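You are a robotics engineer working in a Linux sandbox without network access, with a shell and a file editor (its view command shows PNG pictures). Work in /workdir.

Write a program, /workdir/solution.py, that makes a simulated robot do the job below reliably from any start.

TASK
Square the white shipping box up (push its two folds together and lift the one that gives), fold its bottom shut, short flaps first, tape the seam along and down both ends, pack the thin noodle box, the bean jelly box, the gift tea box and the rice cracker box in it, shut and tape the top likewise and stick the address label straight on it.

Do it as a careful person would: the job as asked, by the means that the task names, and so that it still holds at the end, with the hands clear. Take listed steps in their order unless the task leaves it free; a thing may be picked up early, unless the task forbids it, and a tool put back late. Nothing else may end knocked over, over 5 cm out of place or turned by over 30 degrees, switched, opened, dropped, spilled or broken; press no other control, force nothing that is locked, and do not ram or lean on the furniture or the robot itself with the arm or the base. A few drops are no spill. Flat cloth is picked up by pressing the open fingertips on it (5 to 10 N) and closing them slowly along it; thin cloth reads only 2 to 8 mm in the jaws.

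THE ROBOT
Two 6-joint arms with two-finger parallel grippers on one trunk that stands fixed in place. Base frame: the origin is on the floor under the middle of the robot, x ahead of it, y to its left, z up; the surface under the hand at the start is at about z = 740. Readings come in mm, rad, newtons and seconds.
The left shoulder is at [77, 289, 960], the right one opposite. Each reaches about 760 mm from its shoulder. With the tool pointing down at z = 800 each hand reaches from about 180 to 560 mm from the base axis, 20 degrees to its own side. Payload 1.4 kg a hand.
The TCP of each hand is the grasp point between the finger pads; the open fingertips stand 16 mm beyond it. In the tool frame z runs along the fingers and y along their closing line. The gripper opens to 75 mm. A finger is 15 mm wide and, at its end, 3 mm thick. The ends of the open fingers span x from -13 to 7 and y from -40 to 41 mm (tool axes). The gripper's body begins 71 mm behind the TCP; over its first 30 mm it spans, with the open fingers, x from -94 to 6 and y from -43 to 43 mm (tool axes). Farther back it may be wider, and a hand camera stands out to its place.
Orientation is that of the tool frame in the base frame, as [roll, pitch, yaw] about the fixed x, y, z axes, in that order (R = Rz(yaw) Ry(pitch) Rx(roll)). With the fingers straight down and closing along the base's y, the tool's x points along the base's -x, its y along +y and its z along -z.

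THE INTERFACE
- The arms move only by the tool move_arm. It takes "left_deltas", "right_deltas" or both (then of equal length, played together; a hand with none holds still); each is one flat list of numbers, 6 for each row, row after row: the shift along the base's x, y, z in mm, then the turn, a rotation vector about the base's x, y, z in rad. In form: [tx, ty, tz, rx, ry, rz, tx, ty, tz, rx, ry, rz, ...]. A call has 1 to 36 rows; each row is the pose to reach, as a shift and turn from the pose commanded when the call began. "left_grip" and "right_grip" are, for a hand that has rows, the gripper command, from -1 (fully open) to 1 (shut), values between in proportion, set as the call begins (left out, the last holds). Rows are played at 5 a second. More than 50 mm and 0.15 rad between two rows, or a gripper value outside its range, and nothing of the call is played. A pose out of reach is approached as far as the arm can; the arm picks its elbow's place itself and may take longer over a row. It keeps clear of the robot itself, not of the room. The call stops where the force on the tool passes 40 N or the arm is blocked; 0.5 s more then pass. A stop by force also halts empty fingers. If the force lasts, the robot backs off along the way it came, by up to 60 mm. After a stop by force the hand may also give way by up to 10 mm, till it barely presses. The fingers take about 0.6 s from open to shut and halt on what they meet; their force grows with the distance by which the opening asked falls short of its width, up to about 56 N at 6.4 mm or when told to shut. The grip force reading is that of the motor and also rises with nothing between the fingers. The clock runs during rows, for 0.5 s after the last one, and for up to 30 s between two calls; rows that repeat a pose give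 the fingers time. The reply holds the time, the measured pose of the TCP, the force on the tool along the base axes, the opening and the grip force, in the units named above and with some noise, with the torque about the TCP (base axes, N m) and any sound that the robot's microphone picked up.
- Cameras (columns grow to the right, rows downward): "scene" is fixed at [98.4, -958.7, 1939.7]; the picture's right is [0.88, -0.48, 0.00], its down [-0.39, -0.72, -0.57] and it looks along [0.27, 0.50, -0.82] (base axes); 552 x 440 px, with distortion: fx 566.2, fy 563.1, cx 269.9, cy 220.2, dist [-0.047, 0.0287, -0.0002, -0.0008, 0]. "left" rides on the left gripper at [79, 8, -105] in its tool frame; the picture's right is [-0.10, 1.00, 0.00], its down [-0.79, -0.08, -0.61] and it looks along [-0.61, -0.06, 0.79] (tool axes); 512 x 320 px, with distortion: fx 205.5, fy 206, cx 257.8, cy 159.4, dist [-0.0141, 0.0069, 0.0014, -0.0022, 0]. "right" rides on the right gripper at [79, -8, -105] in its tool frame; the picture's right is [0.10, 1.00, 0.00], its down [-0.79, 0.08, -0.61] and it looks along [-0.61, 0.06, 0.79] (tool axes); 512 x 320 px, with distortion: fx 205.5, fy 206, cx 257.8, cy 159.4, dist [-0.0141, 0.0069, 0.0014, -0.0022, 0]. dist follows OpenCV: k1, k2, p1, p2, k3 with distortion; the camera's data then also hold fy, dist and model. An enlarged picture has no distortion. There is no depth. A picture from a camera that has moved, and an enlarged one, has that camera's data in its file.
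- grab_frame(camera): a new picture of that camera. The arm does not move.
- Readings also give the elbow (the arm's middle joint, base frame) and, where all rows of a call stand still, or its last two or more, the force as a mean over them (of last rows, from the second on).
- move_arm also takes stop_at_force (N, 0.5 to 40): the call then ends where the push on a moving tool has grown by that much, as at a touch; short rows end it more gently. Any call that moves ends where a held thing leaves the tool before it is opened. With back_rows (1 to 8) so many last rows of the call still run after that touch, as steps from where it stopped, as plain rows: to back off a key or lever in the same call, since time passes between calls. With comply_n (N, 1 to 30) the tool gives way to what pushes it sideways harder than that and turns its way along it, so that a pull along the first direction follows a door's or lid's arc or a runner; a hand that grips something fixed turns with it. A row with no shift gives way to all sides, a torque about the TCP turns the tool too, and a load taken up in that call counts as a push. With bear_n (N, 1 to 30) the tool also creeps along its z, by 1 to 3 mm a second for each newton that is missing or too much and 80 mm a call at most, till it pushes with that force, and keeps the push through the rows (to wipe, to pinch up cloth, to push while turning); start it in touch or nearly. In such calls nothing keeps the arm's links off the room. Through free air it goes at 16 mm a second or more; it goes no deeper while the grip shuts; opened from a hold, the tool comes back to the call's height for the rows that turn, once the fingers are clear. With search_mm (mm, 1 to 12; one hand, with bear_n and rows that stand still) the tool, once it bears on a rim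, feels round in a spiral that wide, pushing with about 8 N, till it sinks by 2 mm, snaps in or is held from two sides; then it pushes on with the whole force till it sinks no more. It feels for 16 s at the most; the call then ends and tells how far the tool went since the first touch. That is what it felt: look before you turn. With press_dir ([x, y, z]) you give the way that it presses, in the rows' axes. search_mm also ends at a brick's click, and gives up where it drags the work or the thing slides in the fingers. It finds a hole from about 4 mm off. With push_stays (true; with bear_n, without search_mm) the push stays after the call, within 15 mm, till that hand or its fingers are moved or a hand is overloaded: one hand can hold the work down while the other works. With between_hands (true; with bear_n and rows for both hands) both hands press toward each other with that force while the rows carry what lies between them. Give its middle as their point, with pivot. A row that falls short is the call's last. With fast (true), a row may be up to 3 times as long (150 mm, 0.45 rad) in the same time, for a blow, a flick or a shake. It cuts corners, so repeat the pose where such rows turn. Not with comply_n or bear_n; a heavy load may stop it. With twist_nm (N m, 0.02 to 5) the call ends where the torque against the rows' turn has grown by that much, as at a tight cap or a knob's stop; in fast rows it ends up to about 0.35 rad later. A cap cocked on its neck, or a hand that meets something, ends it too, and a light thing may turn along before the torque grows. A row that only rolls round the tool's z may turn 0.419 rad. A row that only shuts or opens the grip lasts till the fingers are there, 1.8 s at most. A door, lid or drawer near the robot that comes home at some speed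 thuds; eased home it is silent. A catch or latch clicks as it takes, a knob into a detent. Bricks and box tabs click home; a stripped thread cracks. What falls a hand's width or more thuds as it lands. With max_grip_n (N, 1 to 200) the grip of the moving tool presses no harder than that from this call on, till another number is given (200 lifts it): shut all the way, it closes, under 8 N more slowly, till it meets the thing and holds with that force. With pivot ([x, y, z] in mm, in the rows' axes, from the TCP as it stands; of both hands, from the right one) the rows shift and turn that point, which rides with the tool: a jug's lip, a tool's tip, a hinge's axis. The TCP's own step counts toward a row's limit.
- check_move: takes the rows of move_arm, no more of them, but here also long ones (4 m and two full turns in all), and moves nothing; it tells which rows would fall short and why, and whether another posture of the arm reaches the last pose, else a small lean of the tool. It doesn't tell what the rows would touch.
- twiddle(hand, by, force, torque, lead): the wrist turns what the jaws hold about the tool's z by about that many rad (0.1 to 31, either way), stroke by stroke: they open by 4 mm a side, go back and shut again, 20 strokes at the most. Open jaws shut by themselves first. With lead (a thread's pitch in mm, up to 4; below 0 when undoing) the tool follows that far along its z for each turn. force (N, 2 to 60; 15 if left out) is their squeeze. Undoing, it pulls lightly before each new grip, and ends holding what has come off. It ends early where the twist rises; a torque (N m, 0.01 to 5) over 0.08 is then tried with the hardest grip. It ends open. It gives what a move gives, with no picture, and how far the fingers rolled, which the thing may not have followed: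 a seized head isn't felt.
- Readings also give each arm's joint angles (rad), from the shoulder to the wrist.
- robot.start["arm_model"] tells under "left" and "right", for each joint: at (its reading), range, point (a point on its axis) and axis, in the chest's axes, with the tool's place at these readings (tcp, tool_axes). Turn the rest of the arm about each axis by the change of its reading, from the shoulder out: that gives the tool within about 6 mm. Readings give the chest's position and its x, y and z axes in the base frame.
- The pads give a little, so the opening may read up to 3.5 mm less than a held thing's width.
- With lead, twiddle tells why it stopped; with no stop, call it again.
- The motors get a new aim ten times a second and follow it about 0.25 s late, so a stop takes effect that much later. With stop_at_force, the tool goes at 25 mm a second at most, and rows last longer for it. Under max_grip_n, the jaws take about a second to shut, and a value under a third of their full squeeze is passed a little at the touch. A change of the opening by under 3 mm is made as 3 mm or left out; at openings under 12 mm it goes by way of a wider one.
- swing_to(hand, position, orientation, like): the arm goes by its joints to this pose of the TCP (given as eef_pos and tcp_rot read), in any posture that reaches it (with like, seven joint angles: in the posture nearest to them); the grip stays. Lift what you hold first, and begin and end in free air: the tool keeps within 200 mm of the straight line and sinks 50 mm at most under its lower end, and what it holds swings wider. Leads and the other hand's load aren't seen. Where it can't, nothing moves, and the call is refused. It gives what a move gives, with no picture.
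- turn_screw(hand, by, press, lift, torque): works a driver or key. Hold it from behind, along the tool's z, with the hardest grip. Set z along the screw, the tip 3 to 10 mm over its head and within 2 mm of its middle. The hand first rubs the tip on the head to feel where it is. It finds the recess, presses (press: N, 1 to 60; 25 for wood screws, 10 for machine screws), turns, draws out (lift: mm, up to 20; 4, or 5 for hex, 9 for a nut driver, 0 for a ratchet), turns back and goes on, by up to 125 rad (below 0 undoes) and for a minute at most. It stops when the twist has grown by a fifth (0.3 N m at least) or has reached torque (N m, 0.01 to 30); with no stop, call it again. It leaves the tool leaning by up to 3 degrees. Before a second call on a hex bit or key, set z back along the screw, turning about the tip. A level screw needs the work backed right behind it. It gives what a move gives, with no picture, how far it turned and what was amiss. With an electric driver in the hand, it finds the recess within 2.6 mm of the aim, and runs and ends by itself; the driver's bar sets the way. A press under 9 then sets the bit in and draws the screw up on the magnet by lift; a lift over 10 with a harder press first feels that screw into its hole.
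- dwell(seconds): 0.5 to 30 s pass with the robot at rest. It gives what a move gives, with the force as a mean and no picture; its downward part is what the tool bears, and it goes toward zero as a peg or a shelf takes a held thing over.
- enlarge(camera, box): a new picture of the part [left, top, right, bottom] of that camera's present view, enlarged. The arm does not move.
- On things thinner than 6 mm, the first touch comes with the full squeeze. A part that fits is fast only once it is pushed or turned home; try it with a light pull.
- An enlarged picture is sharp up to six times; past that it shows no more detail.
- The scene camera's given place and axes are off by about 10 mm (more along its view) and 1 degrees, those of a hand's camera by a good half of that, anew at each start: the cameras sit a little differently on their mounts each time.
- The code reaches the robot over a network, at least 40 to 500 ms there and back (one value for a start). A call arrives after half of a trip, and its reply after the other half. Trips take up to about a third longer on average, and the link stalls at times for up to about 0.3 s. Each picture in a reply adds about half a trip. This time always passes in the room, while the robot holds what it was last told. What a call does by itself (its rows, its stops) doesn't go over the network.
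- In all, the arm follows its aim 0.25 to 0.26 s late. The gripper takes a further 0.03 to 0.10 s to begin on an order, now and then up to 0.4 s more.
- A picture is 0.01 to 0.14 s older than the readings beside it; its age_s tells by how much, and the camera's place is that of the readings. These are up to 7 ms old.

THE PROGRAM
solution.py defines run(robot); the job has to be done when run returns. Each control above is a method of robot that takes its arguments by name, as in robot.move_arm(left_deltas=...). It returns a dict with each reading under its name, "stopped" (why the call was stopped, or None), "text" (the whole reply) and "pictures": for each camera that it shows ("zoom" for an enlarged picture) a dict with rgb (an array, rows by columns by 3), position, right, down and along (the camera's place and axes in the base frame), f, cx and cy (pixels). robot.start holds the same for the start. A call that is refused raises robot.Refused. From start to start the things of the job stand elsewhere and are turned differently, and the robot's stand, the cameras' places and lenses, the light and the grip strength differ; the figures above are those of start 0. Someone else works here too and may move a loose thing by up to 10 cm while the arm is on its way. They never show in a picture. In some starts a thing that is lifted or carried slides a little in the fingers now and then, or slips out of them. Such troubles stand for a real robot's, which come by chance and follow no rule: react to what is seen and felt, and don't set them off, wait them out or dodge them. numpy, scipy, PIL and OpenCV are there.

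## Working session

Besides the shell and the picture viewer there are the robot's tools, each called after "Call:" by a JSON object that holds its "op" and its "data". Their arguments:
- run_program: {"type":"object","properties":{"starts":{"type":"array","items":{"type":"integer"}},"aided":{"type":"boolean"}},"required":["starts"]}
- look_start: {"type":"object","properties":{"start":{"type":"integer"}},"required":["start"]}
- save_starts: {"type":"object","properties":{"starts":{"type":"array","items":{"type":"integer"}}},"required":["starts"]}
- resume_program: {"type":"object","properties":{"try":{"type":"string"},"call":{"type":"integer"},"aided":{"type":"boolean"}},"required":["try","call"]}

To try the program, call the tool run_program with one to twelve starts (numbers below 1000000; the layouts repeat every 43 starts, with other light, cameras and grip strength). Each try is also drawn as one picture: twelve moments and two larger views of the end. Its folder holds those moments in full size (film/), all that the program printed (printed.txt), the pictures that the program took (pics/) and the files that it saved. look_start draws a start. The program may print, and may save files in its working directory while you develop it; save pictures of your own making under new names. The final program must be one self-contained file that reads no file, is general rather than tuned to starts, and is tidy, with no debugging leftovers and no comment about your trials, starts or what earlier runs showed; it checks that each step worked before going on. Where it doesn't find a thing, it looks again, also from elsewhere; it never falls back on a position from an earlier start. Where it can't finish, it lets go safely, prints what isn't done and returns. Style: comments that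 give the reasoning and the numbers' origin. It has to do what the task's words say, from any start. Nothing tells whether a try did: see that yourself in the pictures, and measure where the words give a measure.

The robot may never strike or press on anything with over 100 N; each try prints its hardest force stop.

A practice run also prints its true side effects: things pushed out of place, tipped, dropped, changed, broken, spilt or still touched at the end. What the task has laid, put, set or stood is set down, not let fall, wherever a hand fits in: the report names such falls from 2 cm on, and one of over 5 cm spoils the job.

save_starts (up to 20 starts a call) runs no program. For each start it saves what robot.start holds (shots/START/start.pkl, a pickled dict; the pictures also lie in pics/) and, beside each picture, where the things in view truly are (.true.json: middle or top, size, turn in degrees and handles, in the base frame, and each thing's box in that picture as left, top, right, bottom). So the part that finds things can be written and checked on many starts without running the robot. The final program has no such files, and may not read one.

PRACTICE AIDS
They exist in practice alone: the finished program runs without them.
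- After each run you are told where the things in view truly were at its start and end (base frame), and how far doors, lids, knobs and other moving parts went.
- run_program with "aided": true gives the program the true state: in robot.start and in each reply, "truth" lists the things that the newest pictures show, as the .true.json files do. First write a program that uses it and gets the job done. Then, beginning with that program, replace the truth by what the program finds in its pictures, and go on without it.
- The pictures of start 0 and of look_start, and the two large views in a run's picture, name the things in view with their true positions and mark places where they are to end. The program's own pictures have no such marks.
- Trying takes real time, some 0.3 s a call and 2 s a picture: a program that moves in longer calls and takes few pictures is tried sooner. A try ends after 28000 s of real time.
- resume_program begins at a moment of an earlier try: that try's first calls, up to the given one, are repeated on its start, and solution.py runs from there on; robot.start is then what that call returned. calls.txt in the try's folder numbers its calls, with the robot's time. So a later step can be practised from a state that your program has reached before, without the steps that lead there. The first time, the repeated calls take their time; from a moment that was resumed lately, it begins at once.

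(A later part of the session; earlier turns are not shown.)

```bash
cd /workdir && cat src/steps3.py
```

```text
from steps2 import *


def holding(item, hold, up=0.0, roll=0.0):
    """The hand's pose at an item, `up` mm higher and rolled about the item's length.

    hold: which way along the item the hand faces, its lean along and its tilt across it, its skew to it, and the tips' offset."""
    way, lean, tilt, skew, offset = hold
    ahead, (_, width, height) = way * item.u, item.size
    tips = max(height - 20, 8 + (width / 2 + 4) * abs(sind(tilt))) * Z + offset * ahead
    rolled = turn(item.u, roll)
    return by_tip(item.c + (up + width / 2 * abs(sind(roll))) * Z + rolled @ tips,
                  rolled @ turn(Z, skew) @ turn(item.u, tilt) @ tool(sind(lean) * ahead - cosd(lean) * Z, -ahead))


def width_in(item, hold):
    """How wide the item is between the fingers, which are 15 mm broad."""
    return (item.size[1] + 15 * abs(sind(hold[3]))) / cosd(hold[3])


def jaws(gap):
    """The gripper command for this opening."""
    return max(-1, 1 - gap / 37.5)


def pinching(tip, ahead, slant, pitch):
    """The fingers one over the other on a label that runs `ahead`, coming in at a slant and pitched down."""
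    along = turn(Z, slant) @ ahead
    return by_tip(tip, turn(cross(Z, ahead), pitch) @ tool(along, cross(Z, along)))


# How high the hands carry the goods: the left one over the feeder, the right one over the open flaps.
CLEAR = {'left': 130, 'right': 235}
# Two stacks, lengthwise and side by side: how far from the carton's middle, and how far the hand leans toward it so that the
# fingers clear the wall. Over the near stack it leans less, or the wrist's motor would come down on the far flap.
STACKS = {'far': (35, 10), 'near': (-31, -5)}
FLOOR = 7.0                         # two layers of card
BESIDE = 42.0                       # the label's middle from the seam: 76 mm wide, it fits on one flap


class Job(Closing):
    def __init__(self, robot):
        super().__init__(robot)
        self.stacks = dict.fromkeys(STACKS, FLOOR)                      # how high the carton is filled on either side
        self.attempts = dict.fromkeys(GOODS, 0)
        self.label_laid = False

    # ------------------------------------------------------------ packing

    def fits(self, h, item, hold, others, stretch=540):
        """Whether the hand reaches the item in this way without touching anything, its wrist at most `stretch` from the arm's foot."""
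        pose, gap = holding(item, hold), width_in(item, hold) + 16
        if np.hypot(*(pose[0] + pose[1] @ WRIST - self.arm[h].base)[:2]) > stretch:
            return False
        parts = hand_parts(pose, gap)
        hand, body = np.vstack(parts + hand_parts(pose, item.size[1])[:2]), np.vstack(parts[2:])
        if min([(block.distance(hand[:, :3]) - hand[:, 3]).min() for block in others]
               + [(np.minimum(item.distance(body[:, :3]), body[:, 2] - TABLE) - body[:, 3]).min()]) < 4:
            return False
        if self.room(h, [pose, holding(item, hold, 60)], gap) < 0.06 or self.spare(h, pose, others, gap) < 3:
            return False
        # On the way up the hand may not graze anything, nor the item the carton.
        return all(self.spare(h, up, others, gap) > 3 and others[-1].distance(item.outline() + up[0] - pose[0]).min() > 3
                   for up in self.lane(h, pose, CLEAR[h]))

    def hold_for(self, h, item, others, askew=False):
        """The plainest hold in which this hand can take the item, or None.

        The right hand has to hold it square, to fit into the carton. The left one may as a last resort take it askew,
        near one end and with the arm almost straight."""
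        out = unit((item.c - self.arm[h].base) * [1, 1, 0])
        leans, tilts = ((0, -12, 12, -24, 24, 34, 44), (0, 7, 14)) if h == 'left' else ((0,), (0,))
        skews, offsets = ((0, 12, 22), np.arange(0, 20 - item.size[0] / 2, -14)) if askew else ((0,), (0, -12))
        beside, holds = np.sign(item.v @ out), []
        for way, lean, tilt, skew, offset in product((1, -1), leans, tilts, skews, offsets):
            away = np.sign(way * item.u @ out)
            holds.append((way, lean * away, tilt * beside, skew * beside * np.sign(item.u @ out), offset * away))
        effort = lambda hold: np.abs(hold[1:]) @ [1, 2.5, 1, 2] - 10 * hold[0] * item.u @ out
        return next((hold for hold in sorted(holds, key=effort) if self.fits(h, item, hold, others, 578 if askew else 540)), None)

    def relay_for(self, item, hold, others):
        """Another, free place where the left hand can set the item down and the right hand can take it, or None.

        The two hands' ideas of a place differ by up to 15 mm, so it should lie that far inside the right one's reach."""
        middle = self.station[:2] + [-20, 250]
        spots = [(x, y, yaw) for x, y in grid(middle, 170, 20) for yaw in range(-150, 91, 15)]
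        spots.sort(key=lambda s: np.hypot(*(s[:2] - middle)) + abs(s[2]) / 2)
        for margin, (x, y, yaw) in product((15, 0), spots):
            spot = Block((x, y, yaw + 90 * (hold[0] - 1)), item.size)
            rim, farther = spot.outline(), spot.pose + margin * unit((spot.c - self.arm['right'].base) * [1, 1, 0])
            if np.linalg.norm(spot.c - item.c) < 20 and abs(wrap(spot.yaw - item.yaw, 180)) < 20:
                continue
            if rim[:, 0].min() > self.edge + 10 and min(block.distance(rim).min() for block in others) > 20:
                if (self.fits('left', spot, hold, others) and all(self.hold_for('right', Block(p, item.size), others) for p in (farther, spot.pose))
                        and self.spare('left', [self.above('left', holding(end, hold), CLEAR['left']) for end in (item, spot)], others, 64) > 8):
                    return spot
        return None

    def around_item(self, name):
        return self.obstacles(name) + [Block(self.box.pose, self.box.size + [14, 14, 0])]

    def nearer(self, item, hold, others):
        """A place 70 mm nearer to the middle of the left arm's reach to which the item can slide freely, or None."""
        for aside in (0, 25, -25, 50, -50):
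            shift = turn(Z, aside) @ unit(vec(400, 250, TABLE) - item.c)
            spots = [Block(item.pose + by * shift, item.size) for by in (25, 50, 70)]
            if apart(spots, others) > min(8, apart([item], others)) and all(self.fits('left', spot, hold, others, 578) for spot in spots):
                return spots[-1]
        return None

    def next_move(self):
        """The item to deal with next and how: in the listed order, as far as the hands get at them without many attempts."""
        for name in sorted(self.goods, key=lambda name: self.attempts[name] // 6):
            item, others = self.goods[name], self.around_item(name)
            hold = self.hold_for('right', item, others)
            if hold:
                return self.put_in, name, hold
            hold = self.hold_for('left', item, others)
            spot = hold and self.relay_for(item, hold, others)
            if spot:
                return self.hand_on, name, hold, spot
        for name in sorted(self.goods, key=lambda name: (self.attempts[name] // 2, -apart([self.goods[name]], self.around_item(name)))):
            item, others = self.goods[name], self.around_item(name)
            hold = self.hold_for('left', item, others, askew=True)
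            spot = hold and self.nearer(item, hold, others)
            way = self.dragging('left', item.at(0), 70 * unit(vec(400, 250, TABLE) - item.c), others)
            moves = list(filter(None, (spot and (self.tug, name, hold, spot), way and (self.draw_near, name, way))))
            if moves:
                return moves[self.attempts[name] % len(moves)]
        raise Trouble('the hands do not get at the ' + ' and the '.join(self.goods))

    def still_there(self, h, name, hold):
        """Looks at the item from the approaching hand. Returns False if it has to be planned for anew."""
        before = self.goods[name]
        if not self.follow(name, self.look(h)):
            self.strayed.add(name)
            return False
        item = self.goods[name]
        moved = max(np.linalg.norm(item.c - before.c) / 8, abs(item.yaw - before.yaw) / 6, np.abs(item.size - before.size).max())
        return moved < 1 or (moved < 3 and self.fits(h, item, hold, self.around_item(name)))

    def take(self, h, name, hold, lift=55):
        """Picks the item up. Returns False, the hand over its place, if it is not as expected."""
        at = lambda up: holding(self.goods[name], hold, up)
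        least, most = self.goods[name].size[1], width_in(self.goods[name], hold)
        lane = self.lane(h, at(60), CLEAR[h])
        self.swing(**{h: lane[-1]}, grip={h: jaws(most + 18)})
        self.move(**{h: lane[-2::-1] + [at(60)]}, hold=1)
        if not self.still_there(h, name, hold):
            return False
        self.move(**{h: at(40)})
        self.settle(**{h: at(40)})
        if not self.still_there(h, name, hold):
            return False
        self.move(**{h: at(0)}, speed=60)
        if self.pose(h)[0][2] < at(11)[0][2]:                           # else a finger stands on it
            self.settle(**{h: at(0)}, within=2, tries=1)
            self.grip(h, 1, 8, max_grip_n=14)                           # enough for 100 g, and it leaves no dent
        self.note('gripped', name, self.gap(h), least)  #dev
        if not least - 6 < self.gap(h) < most + 4:
            self.strayed.add(name)
            self.grip(h, jaws(most + 18))
            self.move(**{h: at(60)}, speed=70)
            return False
        self.held[h] = name, lambda: self.bring(h, self.goods[name], hold)
        self.move(**{h: at(lift)}, speed=70)
        return True

    def lies(self, name, item):
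        """Notes where an item has come to lie. In the carton it is done with, and the stacks that it covers go on from it."""
        self.goods[name], box = item, self.box
        if box.distance(item.c) < 0:
            across = (self.goods.pop(name).outline() - box.c) @ box.v
            for side, (middle, _) in STACKS.items():
                if across.min() - 22 < middle < across.max() + 22:
                    self.stacks[side] = max(self.stacks[side], item.at(0)[2] - TABLE)

    def bring(self, h, item, hold):
        self.move(**{h: self.lane(h, self.goal(h), max(CLEAR[h], self.goal(h)[0][2] - TABLE))})
        lane = self.lane(h, holding(item, hold, 60), CLEAR[h])
        self.swing(**{h: lane[-1]})
        self.move(**{h: lane[-2::-1]})
        self.put(h, item, hold)

    def put(self, h, item, hold, roll=0.0):
        self.move(**{h: holding(item, hold, 25, roll)}, speed=100)
        self.settle(**{h: holding(item, hold, 25, roll)})
        self.let_go(h, item, hold, roll)

    def let_go(self, h, item, hold, roll=0.0):
        at = lambda up: holding(item, hold, up, roll)
        self.move(**{h: at(1)}, speed=40)
        if self.gap(h) < item.size[1] - 8:
            raise Trouble('the ' + self.held[h][0] + ' is no longer in the hand')
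        self.lies(self.held.pop(h)[0], item)
        self.grip(h, jaws(width_in(item, hold) + 9), max_grip_n=200)
        self.move(**{h: at(45)}, speed=70)

    def hand_on(self, name, hold, spot):
        """The left hand, which does not reach the carton, sets the item down for the right one."""
        taken = self.take('left', name, hold)
        if taken:
            self.bring('left', spot, hold)
        self.move(left=self.above('left', self.goal('left'), 150))
        self.rest('left')
        return taken

    def tug(self, name, hold, spot):
        """A hold askew is too weak to carry the item, so it stays on the table while the left hand draws it nearer."""
        if self.take('left', name, hold, lift=3):
            self.let_go('left', spot, hold)
        self.move(left=self.above('left', self.goal('left'), 150))
        self.rest('left')

    def draw_near(self, name, way):
        """Draws an item that no hand can grip nearer by its top."""
        self.drag(1, left=way)
        self.rest('left')

    def put_in(self, name, hold):
        """Sets the item on the lower of the two stacks."""
        taken = self.take('right', name, hold)
        if taken:
            item, box = self.goods[name], self.box
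            side, way = min(self.stacks, key=self.stacks.get), np.sign(item.u @ box.u)
            middle, roll = STACKS[side]
            there = lambda across, floor: Block((*box.at(-way * hold[0] * hold[4], across)[:2], box.yaw + 90 * (1 - way)), item.size, floor)
            over, entering = holding(there(0, box.size[2] + 16), hold), holding(there(0.6 * middle, 120), hold, 0, roll * way / 2)
            self.move(right=self.lane('right', self.goal('right'), CLEAR['right']))
            self.swing(right=over)
            self.settle(right=over)
            self.move(right=entering, speed=100)
            self.put('right', there(middle, self.stacks[side]), hold, roll * way)
            self.move(right=[entering, over], speed=120)
            self.note('packed', name, self.stacks, look='right', truth=True)  #dev
        else:
            self.move(right=self.lane('right', self.goal('right'), CLEAR['right']))
        self.rest('right')
        return taken

    def find_fallen(self, name):
        """Finds an item that has slipped out of a hand. In the carton it is put on its stack, or else the stacks go on from it."""
        box = self.box
        self.swing(right=by_tip(box.at(-25, 0, 50), tool(-Z, -box.u)), hold=2, grip={'right': -1})
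        views = self.look('right')
        self.rest('right')
        inside = np.array([box.at(along, across, 35 - box.size[2]) for along in range(-100, 101, 5) for across in range(-70, 71, 5)])
        self.note('colour inside', (views[0].sample(GOODS[name][1], inside) > 0.2).mean(), truth=True)  #dev
        if (views[0].sample(GOODS[name][1], inside) > 0.2).mean() < 0.015:
            self.goods[name], self.lost = self.find_item(name, self.look_aside()), None
            return
        shapes = [Item(name, on_side, floor) for on_side in (False, True) for floor in {FLOOR, *self.stacks.values()}]
        match = max((best_match(shape, views, search(shape, views, grid(box.pose, 78, 6), range(0, 180, 8), 4)) for shape in shapes),
                    key=lambda match: match.score)
        item = self.goods[name] = Block(match.pose, match.shape.size, match.shape.floor)
        self.lost = None
        walls = [part_of(box.pose, offset, (*size, box.size[2])) for s in (-1, 1) for offset, size in (((s * 120, 0), (7, 177)), ((0, s * 85), (247, 7)))]
        tilt = -np.clip((item.c - box.c) @ item.v / 3.5, -14, 14)
        holds = [(way, 0, -tilt, 0, way * np.clip((box.c - item.c) @ item.u, -24, 24)) for way in (1, -1)]
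        hold = match.share > 0.5 and next((hold for hold in holds if self.fits('right', item, hold, walls)), None)
        self.note('fallen inside', item.pose, item.size, item.c[2], match.share, hold)  #dev
        if not (hold and self.put_in(name, hold)):
            self.lies(name, item)

    def pack(self):
        if not self.lost:
            self.check_goods(self.look_aside())
        for _ in range(24):
            self.straighten(OPEN)
            if self.lost:
                self.find_fallen(self.lost)
            elif self.goods:
                step, *how = self.next_move()
                self.note(step.__name__, *[getattr(x, 'pose', x) for x in how if not isinstance(x, list)])  #dev
                self.attempts[how[0]] += 1
                if not step(*how):                                      # unless it was set down, only a look tells where it lies
                    self.check_goods(self.look_aside())
            if not self.goods:
                return
        raise Trouble('the hands do not get at the ' + ' and the '.join(self.goods))

    # ------------------------------------------------------------ the label

    def on_feeder(self, slant, pitch, back, up=0.0):
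        """The left hand at the label's overhanging end, its tips `back` mm from the label's middle."""
        ahead = turn(Z, self.label[2]) @ X
        return pinching(vec(*self.label[:2], TABLE + 75 + up + (back - 42) * pitch / 75) - back * ahead, ahead, slant, pitch)

    def on_lid(self, slant, along, up, across=BESIDE):
        return pinching(self.box.at(along, across, up), self.box.u, slant, 25)

    def take_label(self):
        """Pinches the label's free end, which overhangs by 25 mm, and peels it off the feeder."""
        def ease(how):
            taking = [self.on_feeder(*how, *at) for at in ((80, 40), (72,), (40,))]
            room = min(self.room('left', taking, 30), self.room('left', [self.on_lid(how[0], -22, 80), self.on_lid(how[0], -39, 12)]))
            spare = min(self.spare('left', pose, [self.box], 30) for pose in taking)
            return min(room / 0.1, spare / 15, 1) - abs(how[0] + 25) / 200 - how[1] / 100

        for _ in range(3):
            before, how = self.label, max(product(range(-65, -24, 10), (15, 24, 33)), key=ease)
            self.swing(left=self.in_reach('left', self.on_feeder(*how, 90, 60)), hold=1, grip={'left': 0.2})
            self.label = self.find_label(self.look(), self.label)
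            if np.abs(self.label - before).max() < 10:
                break
        self.note('label', self.label, how, ease(how))  #dev
        for back, speed in ((72, 150), (40, 40)):
            self.move(left=self.on_feeder(*how, back), speed=speed)
            self.settle(left=self.on_feeder(*how, back))
        self.grip('left', 1, 8, max_grip_n=30)
        self.slant = how[0]
        self.move(left=self.on_feeder(*how, 48, 14), speed=20)
        self.move(left=self.in_reach('left', self.on_feeder(*how, 90, 65)), speed=30)
        self.note('label off', truth=True)  #dev

    def hang_label(self):
        """Holds the label over its place. It may have turned in the fingers, so the right hand looks and the left makes up for it.

        Returns how far beside the seam the left fingertips then are."""
        box, across = self.box, BESIDE

        def looking(lean, camera):
            side = turn(Z, camera) @ box.u
            return [by_tip(box.at(55, BESIDE, 100) - 40 * side, tool(lean * box.u - Z, side))]

        self.swing(left=self.on_lid(self.slant, -22, 80))
        self.swing(right=looking(*self.choose('right', looking, product((0, 0.2, 0.4), (100, 130, 160))))[0], hold=1, grip={'right': -1})
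        for _ in range(4):
            self.move(left=self.on_lid(self.slant, -22, 80, across), speed=40)
            self.settle(left=self.on_lid(self.slant, -22, 80, across))
            views, place = self.look('right'), box.at(50, BESIDE)
            poses = search(HANGING_BAND, views, grid(place, 44, 4), box.yaw + np.arange(-24, 25, 3), 4)
            band = best_match(HANGING_BAND, views, poses, spread=(15, 15, 8, 0, 12, 2, 12))
            turned, off = band.pose[2] - box.yaw, (band.pose[:2] - place[:2]) @ box.v[:2]
            self.note('hanging', band.pose, band.hits, band.seen, turned, off, self.slant, across)  #dev
            if band.hits < 18:
                self.slant = None
                raise Trouble('the label is not in the hand')
            if abs(turned) < 1.5 and abs(off) < 3:
                break
            self.slant -= turned
            across += 90 * sind(turned) - off                           # the band is 90 mm from the fingertips
        return across

    def on_label(self, label, along, up, push=0.0):
        return (*by_tip(label.at(along, 0, up), tool(0.2 * label.u - Z, -label.u)), -push * Z)

    def lay_label(self):
        """As the instruction card shows it: on top, along the seam and beside it."""
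        if self.label_laid:
            return
        if self.slant is None:
            self.station[0] = max(self.station[0], self.edge + 135)     # turned, the carton needs more of the table
            self.spin(SHUT, -3, slack=1.3)                              # the seam now points where the left hand can lay the label
            self.take_label()
        across = self.hang_label()
        slant, self.slant, self.label_laid = self.slant, None, True
        # The far end droops and lands first; the hand then draws back as it sinks, so that the label lies down taut.
        self.move(left=[self.on_lid(slant, *w, across) for w in ((-21, 58), (-30, 40), (-36, 25), (-39, 12))], speed=30)
        label = part_of(self.box.pose, (0, BESIDE), self.box.size)
        self.swing(right=self.on_label(label, 45, 70)[:2], grip={'right': -0.3})
        self.move(right=[self.on_label(label, along, *w) for along in (45, 15, 5) for w in ((13,), (0, 6), (0, 6), (13,))][:-1], speed=60)
        self.grip('left', 0.75, max_grip_n=200)
        p, R = self.goal('left')
        self.move(left=(p - 29 * R[:, 2] + 3 * Z, R), speed=25)
        self.move(left=(p - 29 * R[:, 2] + 60 * (label.v + Z), R), speed=80)
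        self.rest('left')
        self.move(right=[self.on_label(label, 5, 0), self.on_label(label, 5, 70)], speed=60)
        self.rest()

    def smooth_label(self):
        """Dabs the label down from end to end, along its edges and along its middle; a stroke would drag the carton."""
        self.find_box(SHUT)
        guess = part_of(self.box.pose, (0, BESIDE), self.box.size).pose
        label = Block(self.find('the label on the carton', lambda views: around(BAND, views, guess, 0.5), self.look()).pose, self.box.size)
        self.note('band', label.pose, self.box.pose, (label.c - self.box.c) @ self.box.v, truth=True)  #dev
        self.swing(right=self.on_label(label, 50, 60)[:2])
        for grip, places in ((-0.55, range(48, -49, -24)), (0.5, range(-48, 49, 24))):
            self.move(right=self.on_label(label, places[0], 15), grip={'right': grip}, hold=2)
            self.move(right=[self.on_label(label, along, *w) for along in places for w in ((10,), (0,), (0, 6), (0, 6), (0,), (10,))], speed=60)
        self.move(right=self.on_label(label, 48, 80))
        self.note('band', truth=True)  #dev
        self.rest()
        if abs(label.yaw - self.box.yaw) > 8:
            print('The label is not quite straight.')

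    def return_gun(self):
        """Lays the gun where it was, or as near to that as the arm reaches."""
        inward = unit(self.arm['right'].base[:2] - self.home[:2])
        self.shift_gun([self.home + [*(nearer * inward), -turned] for nearer, turned in ((0, 0), (10, 8), (20, 12), (28, 18))])

    def steps(self):
        """Each step starts from what it sees, so that it can be taken up again after trouble."""
        return [('finding the things', self.survey),
                ('making room', self.make_room),
                ('squaring the box', self.square),
                ('standing it up', self.stand_up),
                ('setting it straight', lambda: self.square_up(STANDING)),
                ('folding the bottom shut', lambda: self.fold_flaps(BOTTOM_UP)),
                ('taping the bottom', lambda: self.tape(BOTTOM_UP)),
                ('turning the box over', self.turn_over),
                ('packing', self.pack),
                ('setting it straight again', lambda: self.square_up(OPEN)),
                ('folding the top shut', lambda: self.fold_flaps(SHUT)),
                ('taping the top', lambda: self.tape(SHUT)),
                ('laying the label on', self.lay_label),
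                ('smoothing it down', self.smooth_label),
                ('putting the tape gun back', self.return_gun)]

    def attempt(self, name, step):
        """Tries a step up to four times. Returns whether it is done; either way the hands end empty and clear."""
        for tries_left in (3, 2, 1, 0):
            try:
                step()
                return True
            except Trouble as trouble:
                print(f'Trouble with {name}: {trouble}')
                self.failed(trouble)  #dev
            if not tries_left:
                self.slant = None                                       # the label is let go, too
            for _ in range(3):
                try:
                    self.recover()
                    break
                except Trouble as trouble:
                    print(f'Trouble with letting go: {trouble}')
                    self.failed(trouble)  #dev
        return False


def run(robot):
    job = Job(robot)
    steps = job.steps()
    while steps and job.attempt(*steps[0]):
        steps.pop(0)
    if steps:
        print('Not done: ' + ', '.join(name for name, _ in steps) + '.')
```

```bash
cd /workdir && cat src/core.py
```

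```text
import re
from itertools import cycle, product

import cv2
import numpy as np
from scipy.ndimage import gaussian_filter, map_coordinates
from scipy.optimize import least_squares
from scipy.spatial.transform import Rotation

HANDS = ('left', 'right')
X, Y, Z = np.eye(3)
TABLE = 740.0
TIP = 16.0                      # the fingertips stand this far beyond the TCP


class Trouble(Exception):
    """A step did not work and cannot be mended."""


def vec(*a):
    return np.array(a, float)


def unit(v):
    v = np.asarray(v, float)
    return v / np.linalg.norm(v)


def cross(a, b):
    return np.array([a[1] * b[2] - a[2] * b[1], a[2] * b[0] - a[0] * b[2], a[0] * b[1] - a[1] * b[0]])


def sind(a):
    return np.sin(np.radians(a))


def cosd(a):
    return np.cos(np.radians(a))


def wrap(a, period=360.0):
    return (a + period / 2) % period - period / 2


def heading(v):
    return float(np.degrees(np.arctan2(v[1], v[0])))


def rot(axis, angle):
    """Rotation matrix about a unit axis, angle in rad."""
    x, y, z = axis
    c, s = np.cos(angle), np.sin(angle)
    k = 1 - c
    return np.array([[c + x * x * k, x * y * k - z * s, x * z * k + y * s],
                     [y * x * k + z * s, c + y * y * k, y * z * k - x * s],
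                     [z * x * k - y * s, z * y * k + x * s, c + z * z * k]])


def turn(axis, degrees):
    return rot(axis, np.radians(degrees))


def expm(v):
    n = np.linalg.norm(v)
    return np.eye(3) if n < 1e-12 else rot(np.asarray(v) / n, n)


def logm(R):
    v = vec(R[2, 1] - R[1, 2], R[0, 2] - R[2, 0], R[1, 0] - R[0, 1]) / 2
    s, c = np.linalg.norm(v), (np.trace(R) - 1) / 2
    if c < -0.9:
        return Rotation.from_matrix(R).as_rotvec()
    return v if s < 1e-9 else v * np.arctan2(s, c) / s


def tool(z, x=None, y=None):
    """Tool orientation with the fingers along z and its x (or y) as near to the given one as can be."""
    z = unit(z)
    x = cross(y, z) if x is None else np.asarray(x, float)
    x = unit(x - z * (x @ z))
    return np.c_[x, cross(z, x), z]


def by_tip(p, R):
    """TCP pose that puts the fingertips at p."""
    return np.asarray(p, float) - TIP * R[:, 2], R


def between(a, b, s):
    return a[0] + (b[0] - a[0]) * s, expm(s * logm(b[1] @ a[1].T)) @ a[1]


def beads(a, b, radius, step=12):
    """Balls (x, y, z, radius) in a row from a to b."""
    n = max(1, int(np.linalg.norm(np.subtract(b, a)) / step))
    return [(*p, radius) for p in np.linspace(a, b, n + 1)]


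# ---------------------------------------------------------------- the arms

# The hand as balls in tool axes, measured in pictures of it: one finger with its pad at y = 0, and the rest.
FINGER = np.array([ball for z, back, thick in ((14, -5, 3), (5, -13, 6), (-8, -22, 11), (-22, -33, 15), (-36, -50, 20),
                                               (-50, -93, 25), (-62, -93, 25))
                   for y in {1.5, thick - 1.5} for ball in beads((back, y, z), (4, y, z), 1.5)])
PALM = np.array([ball for y in (-33, -11, 11, 33) for ball in beads((-88, y, -76), (-2, y, -76), 9)])
MOTOR = np.array(beads((-44, 0, -105), (-44, 0, -172), 29))
STALK = np.array(beads((-10, 0, -120), (75, 0, -120), 5) + [(84, 0, -120, 17)])
WRIST = vec(-44, 0, -166)                               # where the last two joints' axes meet


def hand_parts(pose, gap):
    finger = FINGER + [0, gap / 2, 0, 0]
    return [np.c_[pose[0] + part[:, :3] @ pose[1].T, part[:, 3]] for part in (finger, finger * [1, -1, 1, 1], PALM, MOTOR, STALK)]


class Arm:
    """Kinematics of one arm: as the motors read it, and as it truly stands."""
    JOINTS = [0, 1, 3, 4, 5, 6]                         # the third reading is a fixed dummy
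    MASS = (1.24, 0.85, 0.46, 0.35, 0.7)                # kg, upper arm to gripper: rough, they only scale the sag
    SAG = np.radians([0, 0.045, 0.03, 0.42, 0.7, 0])    # rad per N m of gravity, measured with the hand cameras

    STIFF = vec(80, 80, 80, 12, 12, 12)                 # N m per rad by which a joint lags its command

    def __init__(self, model, chest):
        self.at = np.array(model['at'])[self.JOINTS]
        self.range = np.array(model['range'])[self.JOINTS]
        self.range[2, 0] = 0.36                         # the elbow, 1 mm short of the full stretch
        self.point = np.array(model['point'])[self.JOINTS] + chest
        self.axis = np.array([unit(a) for a in np.array(model['axis'])[self.JOINTS]])
        self.tcp = np.array(model['tcp']) + chest
        self.axes = Rotation.from_matrix(np.array(model['tool_axes']).T).as_matrix()
        self.base = self.point[0]
        # Joint zeros (6, rad), tilt (2, rad) and shift (3, mm) of the foot, shift (3, mm) and turn (3, rad) of the camera.
        self.error = np.zeros(17)
        self.load = (0.0, np.zeros(3))                  # weight (N) and centre (tool axes) of what the hand holds
        self.works_at = TIP * Z                         # the point (tool axes) with which the hand pushes

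    def chain(self, q):
        """TCP, tool axes, and each joint's point and axis for these joint angles."""
        R, t, points, axes = np.eye(3), np.zeros(3), [], []
        for p, a, d in zip(self.point, self.axis, q - self.at):
            points.append(R @ p + t)
            axes.append(R @ a)
            step = rot(a, d)
            t = t + R @ (p - step @ p)
            R = R @ step
        return R @ self.tcp + t, R @ self.axes, np.array(points), np.array(axes)

    def sag(self, q):
        p, R, points, axes = self.chain(q)
        centres = np.vstack([(points[1:5] + points[2:6]) / 2, p + R @ vec(-40, 0, -100)])
        out = np.zeros(6)
        for i in range(1, 5):
            moment = (centres[i - 1:] - points[i]).T @ self.MASS[i - 1:]
            moment += (p + R @ self.load[1] - points[i]) * self.load[0] / 9.81
            out[i] = self.SAG[i] * (axes[i] @ cross(moment, -Z)) * 9.81e-3
        return out

    def command(self, q, push):
        """The pose to command so that the soft joints stand at q while they bear the load and push with this force."""
        p, R, points, axes = self.chain(q)
        torque = (np.cross(axes, p + R @ self.works_at - points) @ push
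                  + np.cross(axes, p + R @ self.load[1] - points) @ Z * self.load[0]) / 1000
        return self.chain(np.clip(q + torque / self.STIFF, self.range[:, 0] + 0.004, self.range[:, 1] - 0.004))[:2]

    def foot(self, error):
        R = expm(vec(error[6], error[7], 0))
        return self.base - R @ self.base + error[8:11], R

    def true_pose(self, q, error=None, sag=None):
        error = self.error if error is None else error
        p, R = self.chain(q + error[:6] + (self.sag(q) if sag is None else sag))[:2]
        t, F = self.foot(error)
        return F @ p + t, F @ R

    def parts(self, q, gap):
        """The hand's parts, the wrist, the forearm and the upper arm as they truly stand, each as balls."""
        p, R, points, axes = self.chain(q + self.error[:6] + self.sag(q))
        wrist = p + R @ WRIST
        out = axes[4] * np.sign(axes[4] @ (points[4] - wrist))
        links = [beads(wrist + 25 * out, wrist + 52 * out, 32) + beads(wrist + 45 * out, points[3], 35),
                 beads(points[3], points[2], 38, 25), beads(points[2], points[1], 42, 25)]
        t, F = self.foot(self.error)
        return [np.c_[part[:, :3] @ F.T + t, part[:, 3]] for part in hand_parts((p, R), gap) + [np.array(k) for k in links]]

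    def off_plate(self, q, gap):
        """How far the hand and the forearm stay from the plate that carries the arms."""
        x, y, z, radius = np.vstack(self.parts(q, gap)[:7]).T
        return (np.maximum.reduce([x - 170, np.abs(y) - 440, z - 890]) - radius).min()

    def solve(self, pose, q, steps=40):
        """Joint angles for a pose as the motors would read it, and by how much they miss it (mm)."""
        q = np.array(q, float)
        for _ in range(steps):
            p, R, points, axes = self.chain(q)
            miss = np.r_[pose[0] - p, 200 * logm(pose[1] @ R.T)]        # a rad counts as 200 mm, the hand's length
            if miss @ miss < 0.01:
                break
            J = np.vstack([np.cross(axes, p - points).T, 200 * axes.T])
            step = np.linalg.solve(J.T @ J + 30 * np.eye(6), J.T @ miss)
            if q[2] + step[2] < self.range[2, 0]:                       # stretched out: the other joints do their best
                J[:, 2] = 0
                step = np.linalg.solve(J.T @ J + 30 * np.eye(6), J.T @ miss)
                step[2] = self.range[2, 0] - q[2]
            step *= min(1.0, 0.5 / np.abs(step).max())
            new = np.clip(q + step, self.range[:, 0] - 0.3, self.range[:, 1] + 0.3)
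            if np.abs(new - q).max() < 1e-4:
                break
            q = new
        return q, float(np.linalg.norm(miss))

    def readings_for(self, pose, q):
        """Joint readings at which the tool truly has this pose, and the room left (rad; below 0: out of reach)."""
        t, F = self.foot(self.error)
        true, miss = self.solve((F.T @ (pose[0] - t), F.T @ pose[1]), q + self.error[:6])
        q = true - self.error[:6] - self.sag(true)
        room = min((q - self.range[:, 0]).min(), (self.range[:, 1] - q).min())
        return q, room if miss < 1 else min(room, -miss / 200)

    def posture(self, pose):
        """As readings_for, starting from an elbow-up posture that faces the pose."""
        wrist = pose[0] + pose[1] @ WRIST
        swing = np.radians(heading(wrist - self.base)) * self.axis[0, 2]
        return self.readings_for(pose, vec(swing, 0.5, 1.3, 0.7, 1.57, 0))


class Robot:
    """Moves the hands in true coordinates, and keeps track of what they were told."""

    def __init__(self, robot):
        self.robot = robot
        self.now = dict(robot.start)
        self.arm = {h: Arm(robot.start['arm_model'][h], np.array(robot.start['chest position'])) for h in HANDS}
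        self.aim = {h: self.joints(h) for h in HANDS}            # commanded joint angles
        self.told = {h: self.read_pose(h) for h in HANDS}        # commanded pose, in the motors' terms
        self.push = {h: np.zeros(3) for h in HANDS}              # commanded push
        self.unsure = set()                                      # the hands whose commanded pose is known only roughly

    def call(self, name, **args):
        try:
            reply = getattr(self.robot, name)(**args)
        except self.robot.Refused as refusal:
            raise Trouble(str(refusal)) from None
        self.now.update(reply)
        return reply

    def joints(self, h):
        return np.array(self.now[h + '_joint angles'])[Arm.JOINTS]

    def read_pose(self, h):
        return np.array(self.now[h + '_eef_pos']), Rotation.from_euler('xyz', self.now[h + '_tcp_rot']).as_matrix()

    def pose(self, h):
        """Where the TCP truly is."""
        return self.arm[h].true_pose(self.joints(h))

    def goal(self, h):
        """Where the TCP would truly be if it followed its command."""
        return self.arm[h].true_pose(self.aim[h])

    def tip(self, h):
        p, R = self.pose(h)
        return p + TIP * R[:, 2]

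    def gap(self, h):
        return self.now[h + '_finger_gap']

    def force(self, h):
        return np.array(self.now[h + '_ft_force'])

    def play(self, tracks, grip=None, **options):
        """Plays rows of (joint readings, push)."""
        rows = [{h: self.told[h] for h in tracks}]
        for k in range(max(len(t) for t in tracks.values())):
            step = {h: (rows[-1][h], self.arm[h].command(*t[min(k, len(t) - 1)])) for h, t in tracks.items()}
            parts = 1 + int(max(max(np.linalg.norm(a[0] - b[0]) / 48, np.linalg.norm(logm(a[1] @ b[1].T)) / 0.145)
                                for a, b in step.values()))         # a row may be 50 mm and 0.15 rad long
            rows += [{h: between(a, b, (i + 1) / parts) for h, (a, b) in step.items()} for i in range(parts)]
        options.update({h + '_grip': float(value) for h, value in (grip or {}).items()})
        rows, near_misses = rows[1:], 0
        while rows:
            deltas = {h + '_deltas': [float(x) for row in rows[:36] for x in np.r_[row[h][0] - p, logm(row[h][1] @ R.T)]]
                      for h in tracks for p, R in [self.told[h]]}
            reply = self.call('move_arm', **deltas, **options)
            short = re.search(r'out of reach.*?row (\d+).*?short by ([\d.]+) mm and ([\d.]+) rad', reply['text'])
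            played = int(short[1]) if short else len(rows[:36])
            self.told.update(rows[played - 1])
            rows = rows[played:]
            if reply['stopped']:                                    # makes the measured pose the commanded one, for both hands
                self.told = {h: self.read_pose(h) for h in HANDS}
                self.break_off(HANDS, reply['stopped'])
            if short:                                               # ends the call; a near miss does no harm
                self.unsure.update(tracks)
                near_misses += 1
                if float(short[2]) > 8 or float(short[3]) > 0.08 or near_misses > 4:
                    self.break_off(tracks, short[0])
        for h, t in tracks.items():
            self.aim[h], self.push[h] = t[-1]

    def break_off(self, hands, why):
        for h in hands:
            self.aim[h], self.push[h] = self.joints(h), np.zeros(3)
        self.unsure.update(hands)
        raise Trouble(why)

    def make_sure(self, h):
        """In free air: rows count from the commanded pose, so after a broken-off call this sets it outright."""
        if h in self.unsure:
            p, R = self.told[h]
            self.call('swing_to', hand=h, position=p.tolist(), orientation=Rotation.from_matrix(R).as_euler('xyz').tolist(),
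                      like=np.insert(self.aim[h], 2, 0).tolist())
            self.unsure.remove(h)

    def reach(self, h, pose, q=None):
        """Joint readings for a pose, near q if given. A joint may fall 0.06 rad short of what is asked."""
        q, room = self.arm[h].posture(pose) if q is None else self.arm[h].readings_for(pose, q)
        if room < -0.06:
            self.note('cannot reach', room, np.round(q, 2).tolist())  #dev
            raise Trouble(f'the {h} hand cannot reach {np.round(pose[0])}')
        return np.clip(q, self.arm[h].range[:, 0] + 0.004, self.arm[h].range[:, 1] - 0.004)

    def room(self, h, poses, gap=0.0):
        """The least room (rad) that the joints have along these poses; 50 mm to the robot's plate count as a rad."""
        arm, q, least = self.arm[h], None, 1.0
        for pose in poses:
            q, room = arm.posture(pose) if q is None else arm.readings_for(pose, q)
            least = min(least, room, arm.off_plate(q, gap) / 50)
            if least < -0.3:
                break
        return least

    def choose(self, h, way, options, enough=0.15):
        """The first of the options for which the poses way(*option) are well in reach, else the one nearest to it."""
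        best = None
        for option in options:
            room = self.room(h, way(*option))
            if room >= enough:
                return option
            if best is None or room > best[0]:
                best = room, option
        return best[1]

    def move(self, left=None, right=None, speed=150, spin=0.6, hold=0, grip=None, **options):
        """Straight lines through poses (place, axes and, if given, a push in N), both hands in step.

        speed is in mm/s and spin in rad/s; a push changes by 12 N a second at most."""
        ways = {h: w if isinstance(w, list) else [w] for h, w in zip(HANDS, (left, right)) if w is not None}
        legs = max(len(w) for w in ways.values())
        for h, w in ways.items():
            w = [(*pose, np.zeros(3))[:3] for pose in w]
            ways[h] = [(*self.goal(h), self.push[h])] + w + [w[-1]] * (legs - len(w))
        tracks = {h: [(self.aim[h], self.push[h])] for h in ways}
        for k in range(legs):
            time = max(max(np.linalg.norm(w[k + 1][0] - w[k][0]) / speed + np.linalg.norm(w[k + 1][2] - w[k][2]) / 12,
                           np.linalg.norm(logm(w[k + 1][1] @ w[k][1].T)) / spin) for w in ways.values())
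            n = max(1, int(np.ceil(time * 5 - 0.05)))               # five rows a second
            for h, w in ways.items():
                for s in np.arange(1, n + 1) / n:
                    q = self.reach(h, between(w[k], w[k + 1], s), tracks[h][-1][0])
                    tracks[h].append((q, w[k][2] + (w[k + 1][2] - w[k][2]) * s))
        self.play({h: t[1:] + t[-1:] * hold for h, t in tracks.items()}, grip, **options)

    def swing(self, left=None, right=None, speed=220, spin=0.7, hold=0, grip=None):
        """Goes to a pose, or to joint angles, by the joints, which gets round the wrist's limits."""
        tracks = {}
        for h, pose in zip(HANDS, (left, right)):
            if pose is None:
                continue
            arm, start, n = self.arm[h], self.aim[h], 4
            end = self.reach(h, pose) if isinstance(pose, tuple) else pose
            while True:
                rows = [arm.chain(start + (end - start) * i / n)[:2] for i in range(n + 1)]
                load = 5 * max(max(np.linalg.norm(a[0] - b[0]) / speed, np.linalg.norm(logm(a[1] @ b[1].T)) / spin)
                               for a, b in zip(rows, rows[1:]))
                if load <= 1:
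                    break
                n = int(n * load) + 1
            tracks[h] = [(start + (end - start) * min(1, (i + 1) / n), np.zeros(3)) for i in range(n + hold)]
        self.play(tracks, grip)

    def settle(self, left=None, right=None, within=1.2, tries=3):
        """In free air: makes up for the joints' friction, which leaves the tool some mm short of its command."""
        want = {h: self.reach(h, p, self.aim[h]) for h, p in zip(HANDS, (left, right)) if p is not None}
        for _ in range(tries):
            miss = {h: np.linalg.norm(self.arm[h].true_pose(q)[0] - self.pose(h)[0]) for h, q in want.items()}
            if max(miss.values()) > 22:                             # far more than friction and a load explain
                raise Trouble('something is in the way of a hand')
            tracks = {h: [(self.aim[h] + np.clip(q - self.joints(h), -0.03, 0.03), np.zeros(3))] for h, q in want.items() if miss[h] > within}
            if not tracks:
                break
            self.play(tracks)

    def grip(self, h, value, rows=4, **options):
        self.play({h: [(self.aim[h], self.push[h])] * rows}, {h: value}, **options)
```

```bash
cd /workdir && cat src/survey.py
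```

```text
from vision import *

# ---------------------------------------------------------------- the job

# Joint angles (degrees) at which a hand is out of the other's way and its camera shows the working place.
WATCH = {'left': (-15, -20, 95, 70, 70, -45), 'right': (-55, 10, 85, 70, 45, -100)}
# Postures, all 120 mm or more over the table, that turn every joint widely and between them show the whole table.
TOUR = {'left': [(-65, 5, 115, 45, 40, -100), (10, 25, 145, -60, 55, -80), (10, 10, 115, -10, 45, -85), (5, -20, 150, 10, 90, -45),
                 (40, 0, 125, 40, 130, -100), (25, 20, 95, 55, 120, -70), (10, 50, 25, 70, 85, -60), (10, 50, 60, 70, 50, -20),
                 (10, 5, 135, 15, 35, 70), (10, 15, 120, 70, 70, 15), (-50, 30, 105, 75, 55, -35), (5, 20, 110, 75, 40, -95)],
        'right': [(-35, 15, 160, -65, 70, -70), (-35, 0, 160, -50, 55, -70), (-15, 45, 80, 40, 145, -90), (-15, 15, 100, 60, 130, -95),
                  (50, 20, 120, 70, 110, -15), (55, 35, 100, 35, 145, -100), (50, -5, 150, -10, 135, 90), (30, 35, 75, 75, 105, 90),
                  (-50, 20, 130, 75, 45, 65), (-30, 30, 100, 65, 50, 95), (-20, 15, 130, 65, 35, -55), (-45, 45, 70, 60, 35, -95)]}

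# Further postures from which to look for a thing that the hands at rest do not see.
ASIDE = {'left': [(10, -15, 85, 65, 100, -50), (10, 25, 60, 70, 70, -20)], 'right': [(-25, -10, 75, 65, 80, -85), (-45, 30, 50, 70, 100, 0)]}


class Block:
    """Something box-shaped on the table. u is its long axis, v = z x u."""

    def __init__(self, pose, size, floor=0.0):
        self.pose, self.c, self.yaw, self.size = vec(*pose[:3]), vec(pose[0], pose[1], TABLE + floor), pose[2], vec(*size)
        self.u, self.v = turn(Z, self.yaw).T[:2]

    def at(self, along, across=0.0, up=0.0):
        """A point measured from the middle of the top."""
        return self.c + along * self.u + across * self.v + (self.size[2] + up) * Z

    def distance(self, points):
        d = np.abs((points - self.c) @ np.c_[self.u, self.v, Z]) - self.size * [0.5, 0.5, 1]
        return np.linalg.norm(np.maximum(d, 0), axis=-1) + np.minimum(d.max(-1), 0)

    def outline(self):
        s = np.linspace(-0.5, 0.5, 11)
        rim = np.array([(a, b) for a in s for b in s if max(abs(a), abs(b)) == 0.5]) * self.size[:2]
        return self.c + rim @ np.array([self.u, self.v])


def part_of(pose, offset, size):
    """The block that lies at `offset` in the frame of a thing with this pose."""
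    return Block(np.r_[pose[:2] + turn(Z, pose[2])[:2, :2] @ offset, pose[2]], size)


def flat_block(pose):
    return part_of(pose, (85, 0), (416, 274, 14))


class Survey(Robot):
    def __init__(self, robot):
        super().__init__(robot)
        self.box = None
        self.held = {}                  # for a hand that carries something: its name, and how to put it back
        self.slant = None               # while the left hand holds the label: the angle of the fingers to it
        self.lost = None                # what has slipped out of a hand and is still to be found
        self.strayed = set()            # what has slipped out or been missed at any time, and so may lie anywhere and on its side

    def look(self, *hands):
        views = []
        for h in hands or HANDS:
            picture = self.call('grab_frame', camera=h)['pictures'][h]
            views.append(View(picture, h, self.arm, {k: self.joints(k) for k in HANDS}, {k: self.gap(k) for k in HANDS}))
        return views

    def rest(self, *hands):
        hands = hands or HANDS
        self.swing(**{h: np.radians(WATCH[h]) for h in hands}, hold=1, grip={h: 1 for h in hands})
        for h in hands:
            self.make_sure(h)

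    def tour(self):
        views = []
        for h in HANDS:
            for posture in TOUR[h]:
                self.swing(**{h: np.radians(posture)}, hold=2)
                views += self.look(h)
            self.rest(h)
        return views

    def survey(self):
        """Calibrates the arms on the flat carton and finds everything on the table."""
        self.rest()
        for _ in range(3):                      # again if the carton was moved meanwhile
            views = self.look()
            wide = lambda view: [pose for yaw in range(-135, 225, 90)
                                 for pose in search(FLAT, [view], grid((420, -180), 260, 14), range(yaw, yaw + 90, 6), slack=9)]
            first = max((best_match(FLAT, [view], wide(view), **UNCALIBRATED) for view in views), key=lambda m: m.score)
            views += self.tour()
            pose, agreed = calibrate(self.arm, views, first.pose[:3])
            if all(sum(view.hand == h for view in agreed) >= 8 for h in HANDS):
                break
        else:
            raise Trouble('the flat carton is not to be seen')
        self.take_stock(pose, views)

    def take_stock(self, flat, views):
        self.flat = flat
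        self.edge = table_edge(views, flat)
        self.free_to = flat_block(flat).outline()[:, 0].max()           # beyond this x, the instruction card may stand
        self.gun = self.home = self.find_gun(views)
        self.label = self.find_label(views)
        self.goods = {name: self.find_item(name, views) for name in GOODS}

    def find(self, what, finder, views, good=0.5):
        """The match that finder(views) gives; where it is not sure, the hands look from elsewhere."""
        for more in (self.look, self.look_aside, None):
            match = finder(views)
            self.note('   find', what, match and (match.pose[:4], match.hits, int(match.seen), round(match.score)))  #dev
            if match and match.hits >= 20 and match.share >= good:
                return match
            if more:
                self.rest()
                views = more()
        raise Trouble(f'{what} is not to be seen')

    def look_aside(self):
        views = self.look()
        for h in HANDS:
            for posture in ASIDE[h]:
                self.swing(**{h: np.radians(posture)}, hold=2)
                views += self.look(h)
            self.rest(h)
        return views

    def find_flat(self, views):
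        return self.find('the flat carton', lambda views: around(FLAT, views, self.flat, 0.75), views, 0.65).pose[:3]

    def find_gun(self, views, near=None):
        yaws, left = (range(0, 360, 8), self.station[1] + 150) if 'gun' in self.strayed else (range(-60, 91, 8), -330)
        anywhere = lambda views: locate(GUN, views, 40, yaws, reach=125, allowed=lambda p: p[1] < left)
        return self.find('the tape gun', lambda views: (near is not None and nearby(GUN, views, near, 0.55)) or anywhere(views), views).pose[:3]

    def gun_has_moved(self):
        """A last look from just over the gun. It shows only a part of it, so another pose has to fit plainly better to count."""
        views = self.look('right')
        known, best = Match(GUN, views, self.gun), around(GUN, views, self.gun, 0.6)
        self.note('   last look', known.pose[:3] - self.gun, known.hits, int(known.seen), best.pose[:3] - self.gun, round(best.score - known.score))  #dev
        if best.share < 0.5 or best.score < known.score + 5 or np.abs(wrap(best.pose[:3] - self.gun)).max() < 12:
            return False
        self.gun = best.pose[:3]
        return True

    def find_label(self, views, near=None):
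        anywhere = lambda views: locate(LABEL, views, 75, range(-60, 61, 8), RED, 70, lambda p: p[0] > 380 and -250 < p[1] < 330)
        return self.find('the label', lambda views: (near is not None and nearby(LABEL, views, near, 0.55)) or anywhere(views), views).pose[:3]

    def match_item(self, name, views, near=None):
        sides = {False, name in self.strayed}
        outside = lambda p: p[0] > self.edge and p[1] > -330 and (not self.box or self.box.distance(vec(p[0], p[1], TABLE)) > 0)
        matches = [nearby(Item(name, side, near.c[2] - TABLE), views, near.pose, 0.55) for side in sides] if near else []
        if not any(matches):
            shapes = [Item(name, side) for side in sides]
            matches = [locate(shape, views, shape.size[2] / 2, range(0, 180, 12), allowed=outside) for shape in shapes]
        return max(filter(None, matches), key=lambda match: match.score, default=None)

    def find_item(self, name, views):
        match = self.find('the ' + name, lambda views: self.match_item(name, views), views)
        return Block(match.pose, match.shape.size)

    def follow(self, name, views):
        """Notes where these views show the item. Returns whether they show it plainly."""
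        match = self.match_item(name, views, self.goods[name])
        self.note('   follow', name, match and (match.pose[:3], match.shape.size, match.hits, int(match.seen), round(match.score)))  #dev
        shows = lambda hits, share: match and match.hits >= hits and match.share >= share
        if shows(20, 0.5) or name in self.strayed and shows(12, 0.35):  # half hidden, it is still a better guess than the old place
            self.goods[name] = Block(match.pose, match.shape.size, match.shape.floor)
        return shows(20, 0.5)

    def check_goods(self, views):
        """Follows all the goods that these views show. Returns whether someone has moved one."""
        before = dict(self.goods)
        for name in before:
            self.follow(name, views)
        moved = [(name, item.pose, self.goods[name].pose) for name, item in before.items() if np.linalg.norm(self.goods[name].c - item.c) > 6]  #dev
        if moved: self.note('   MOVED', moved)  #dev
        return any(np.linalg.norm(self.goods[name].c - item.c) > 10 for name, item in before.items())

    def find_box(self, *states):
        """Finds the carton, and returns which of these states it is in."""
        def finder(views):
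            near = [nearby(state, views, self.box.pose, 0.42, state.shears) for state in states]
            if not any(near) or max(match.score for match in near if match) < 35:
                near = [around(state, views, self.box.pose, 0.42, state.shears, 170 if len(views) < 3 else 320) for state in states]
            return max(filter(None, near), key=lambda match: match.score)

        self.note('box', truth=True)  #dev
        match = self.find('the carton', finder, self.look(), 0.3)            # half-folded flaps hide many of its edges
        self.box, self.shear = Block(match.pose, match.shape.size), match.pose[3]
        return match.shape
```

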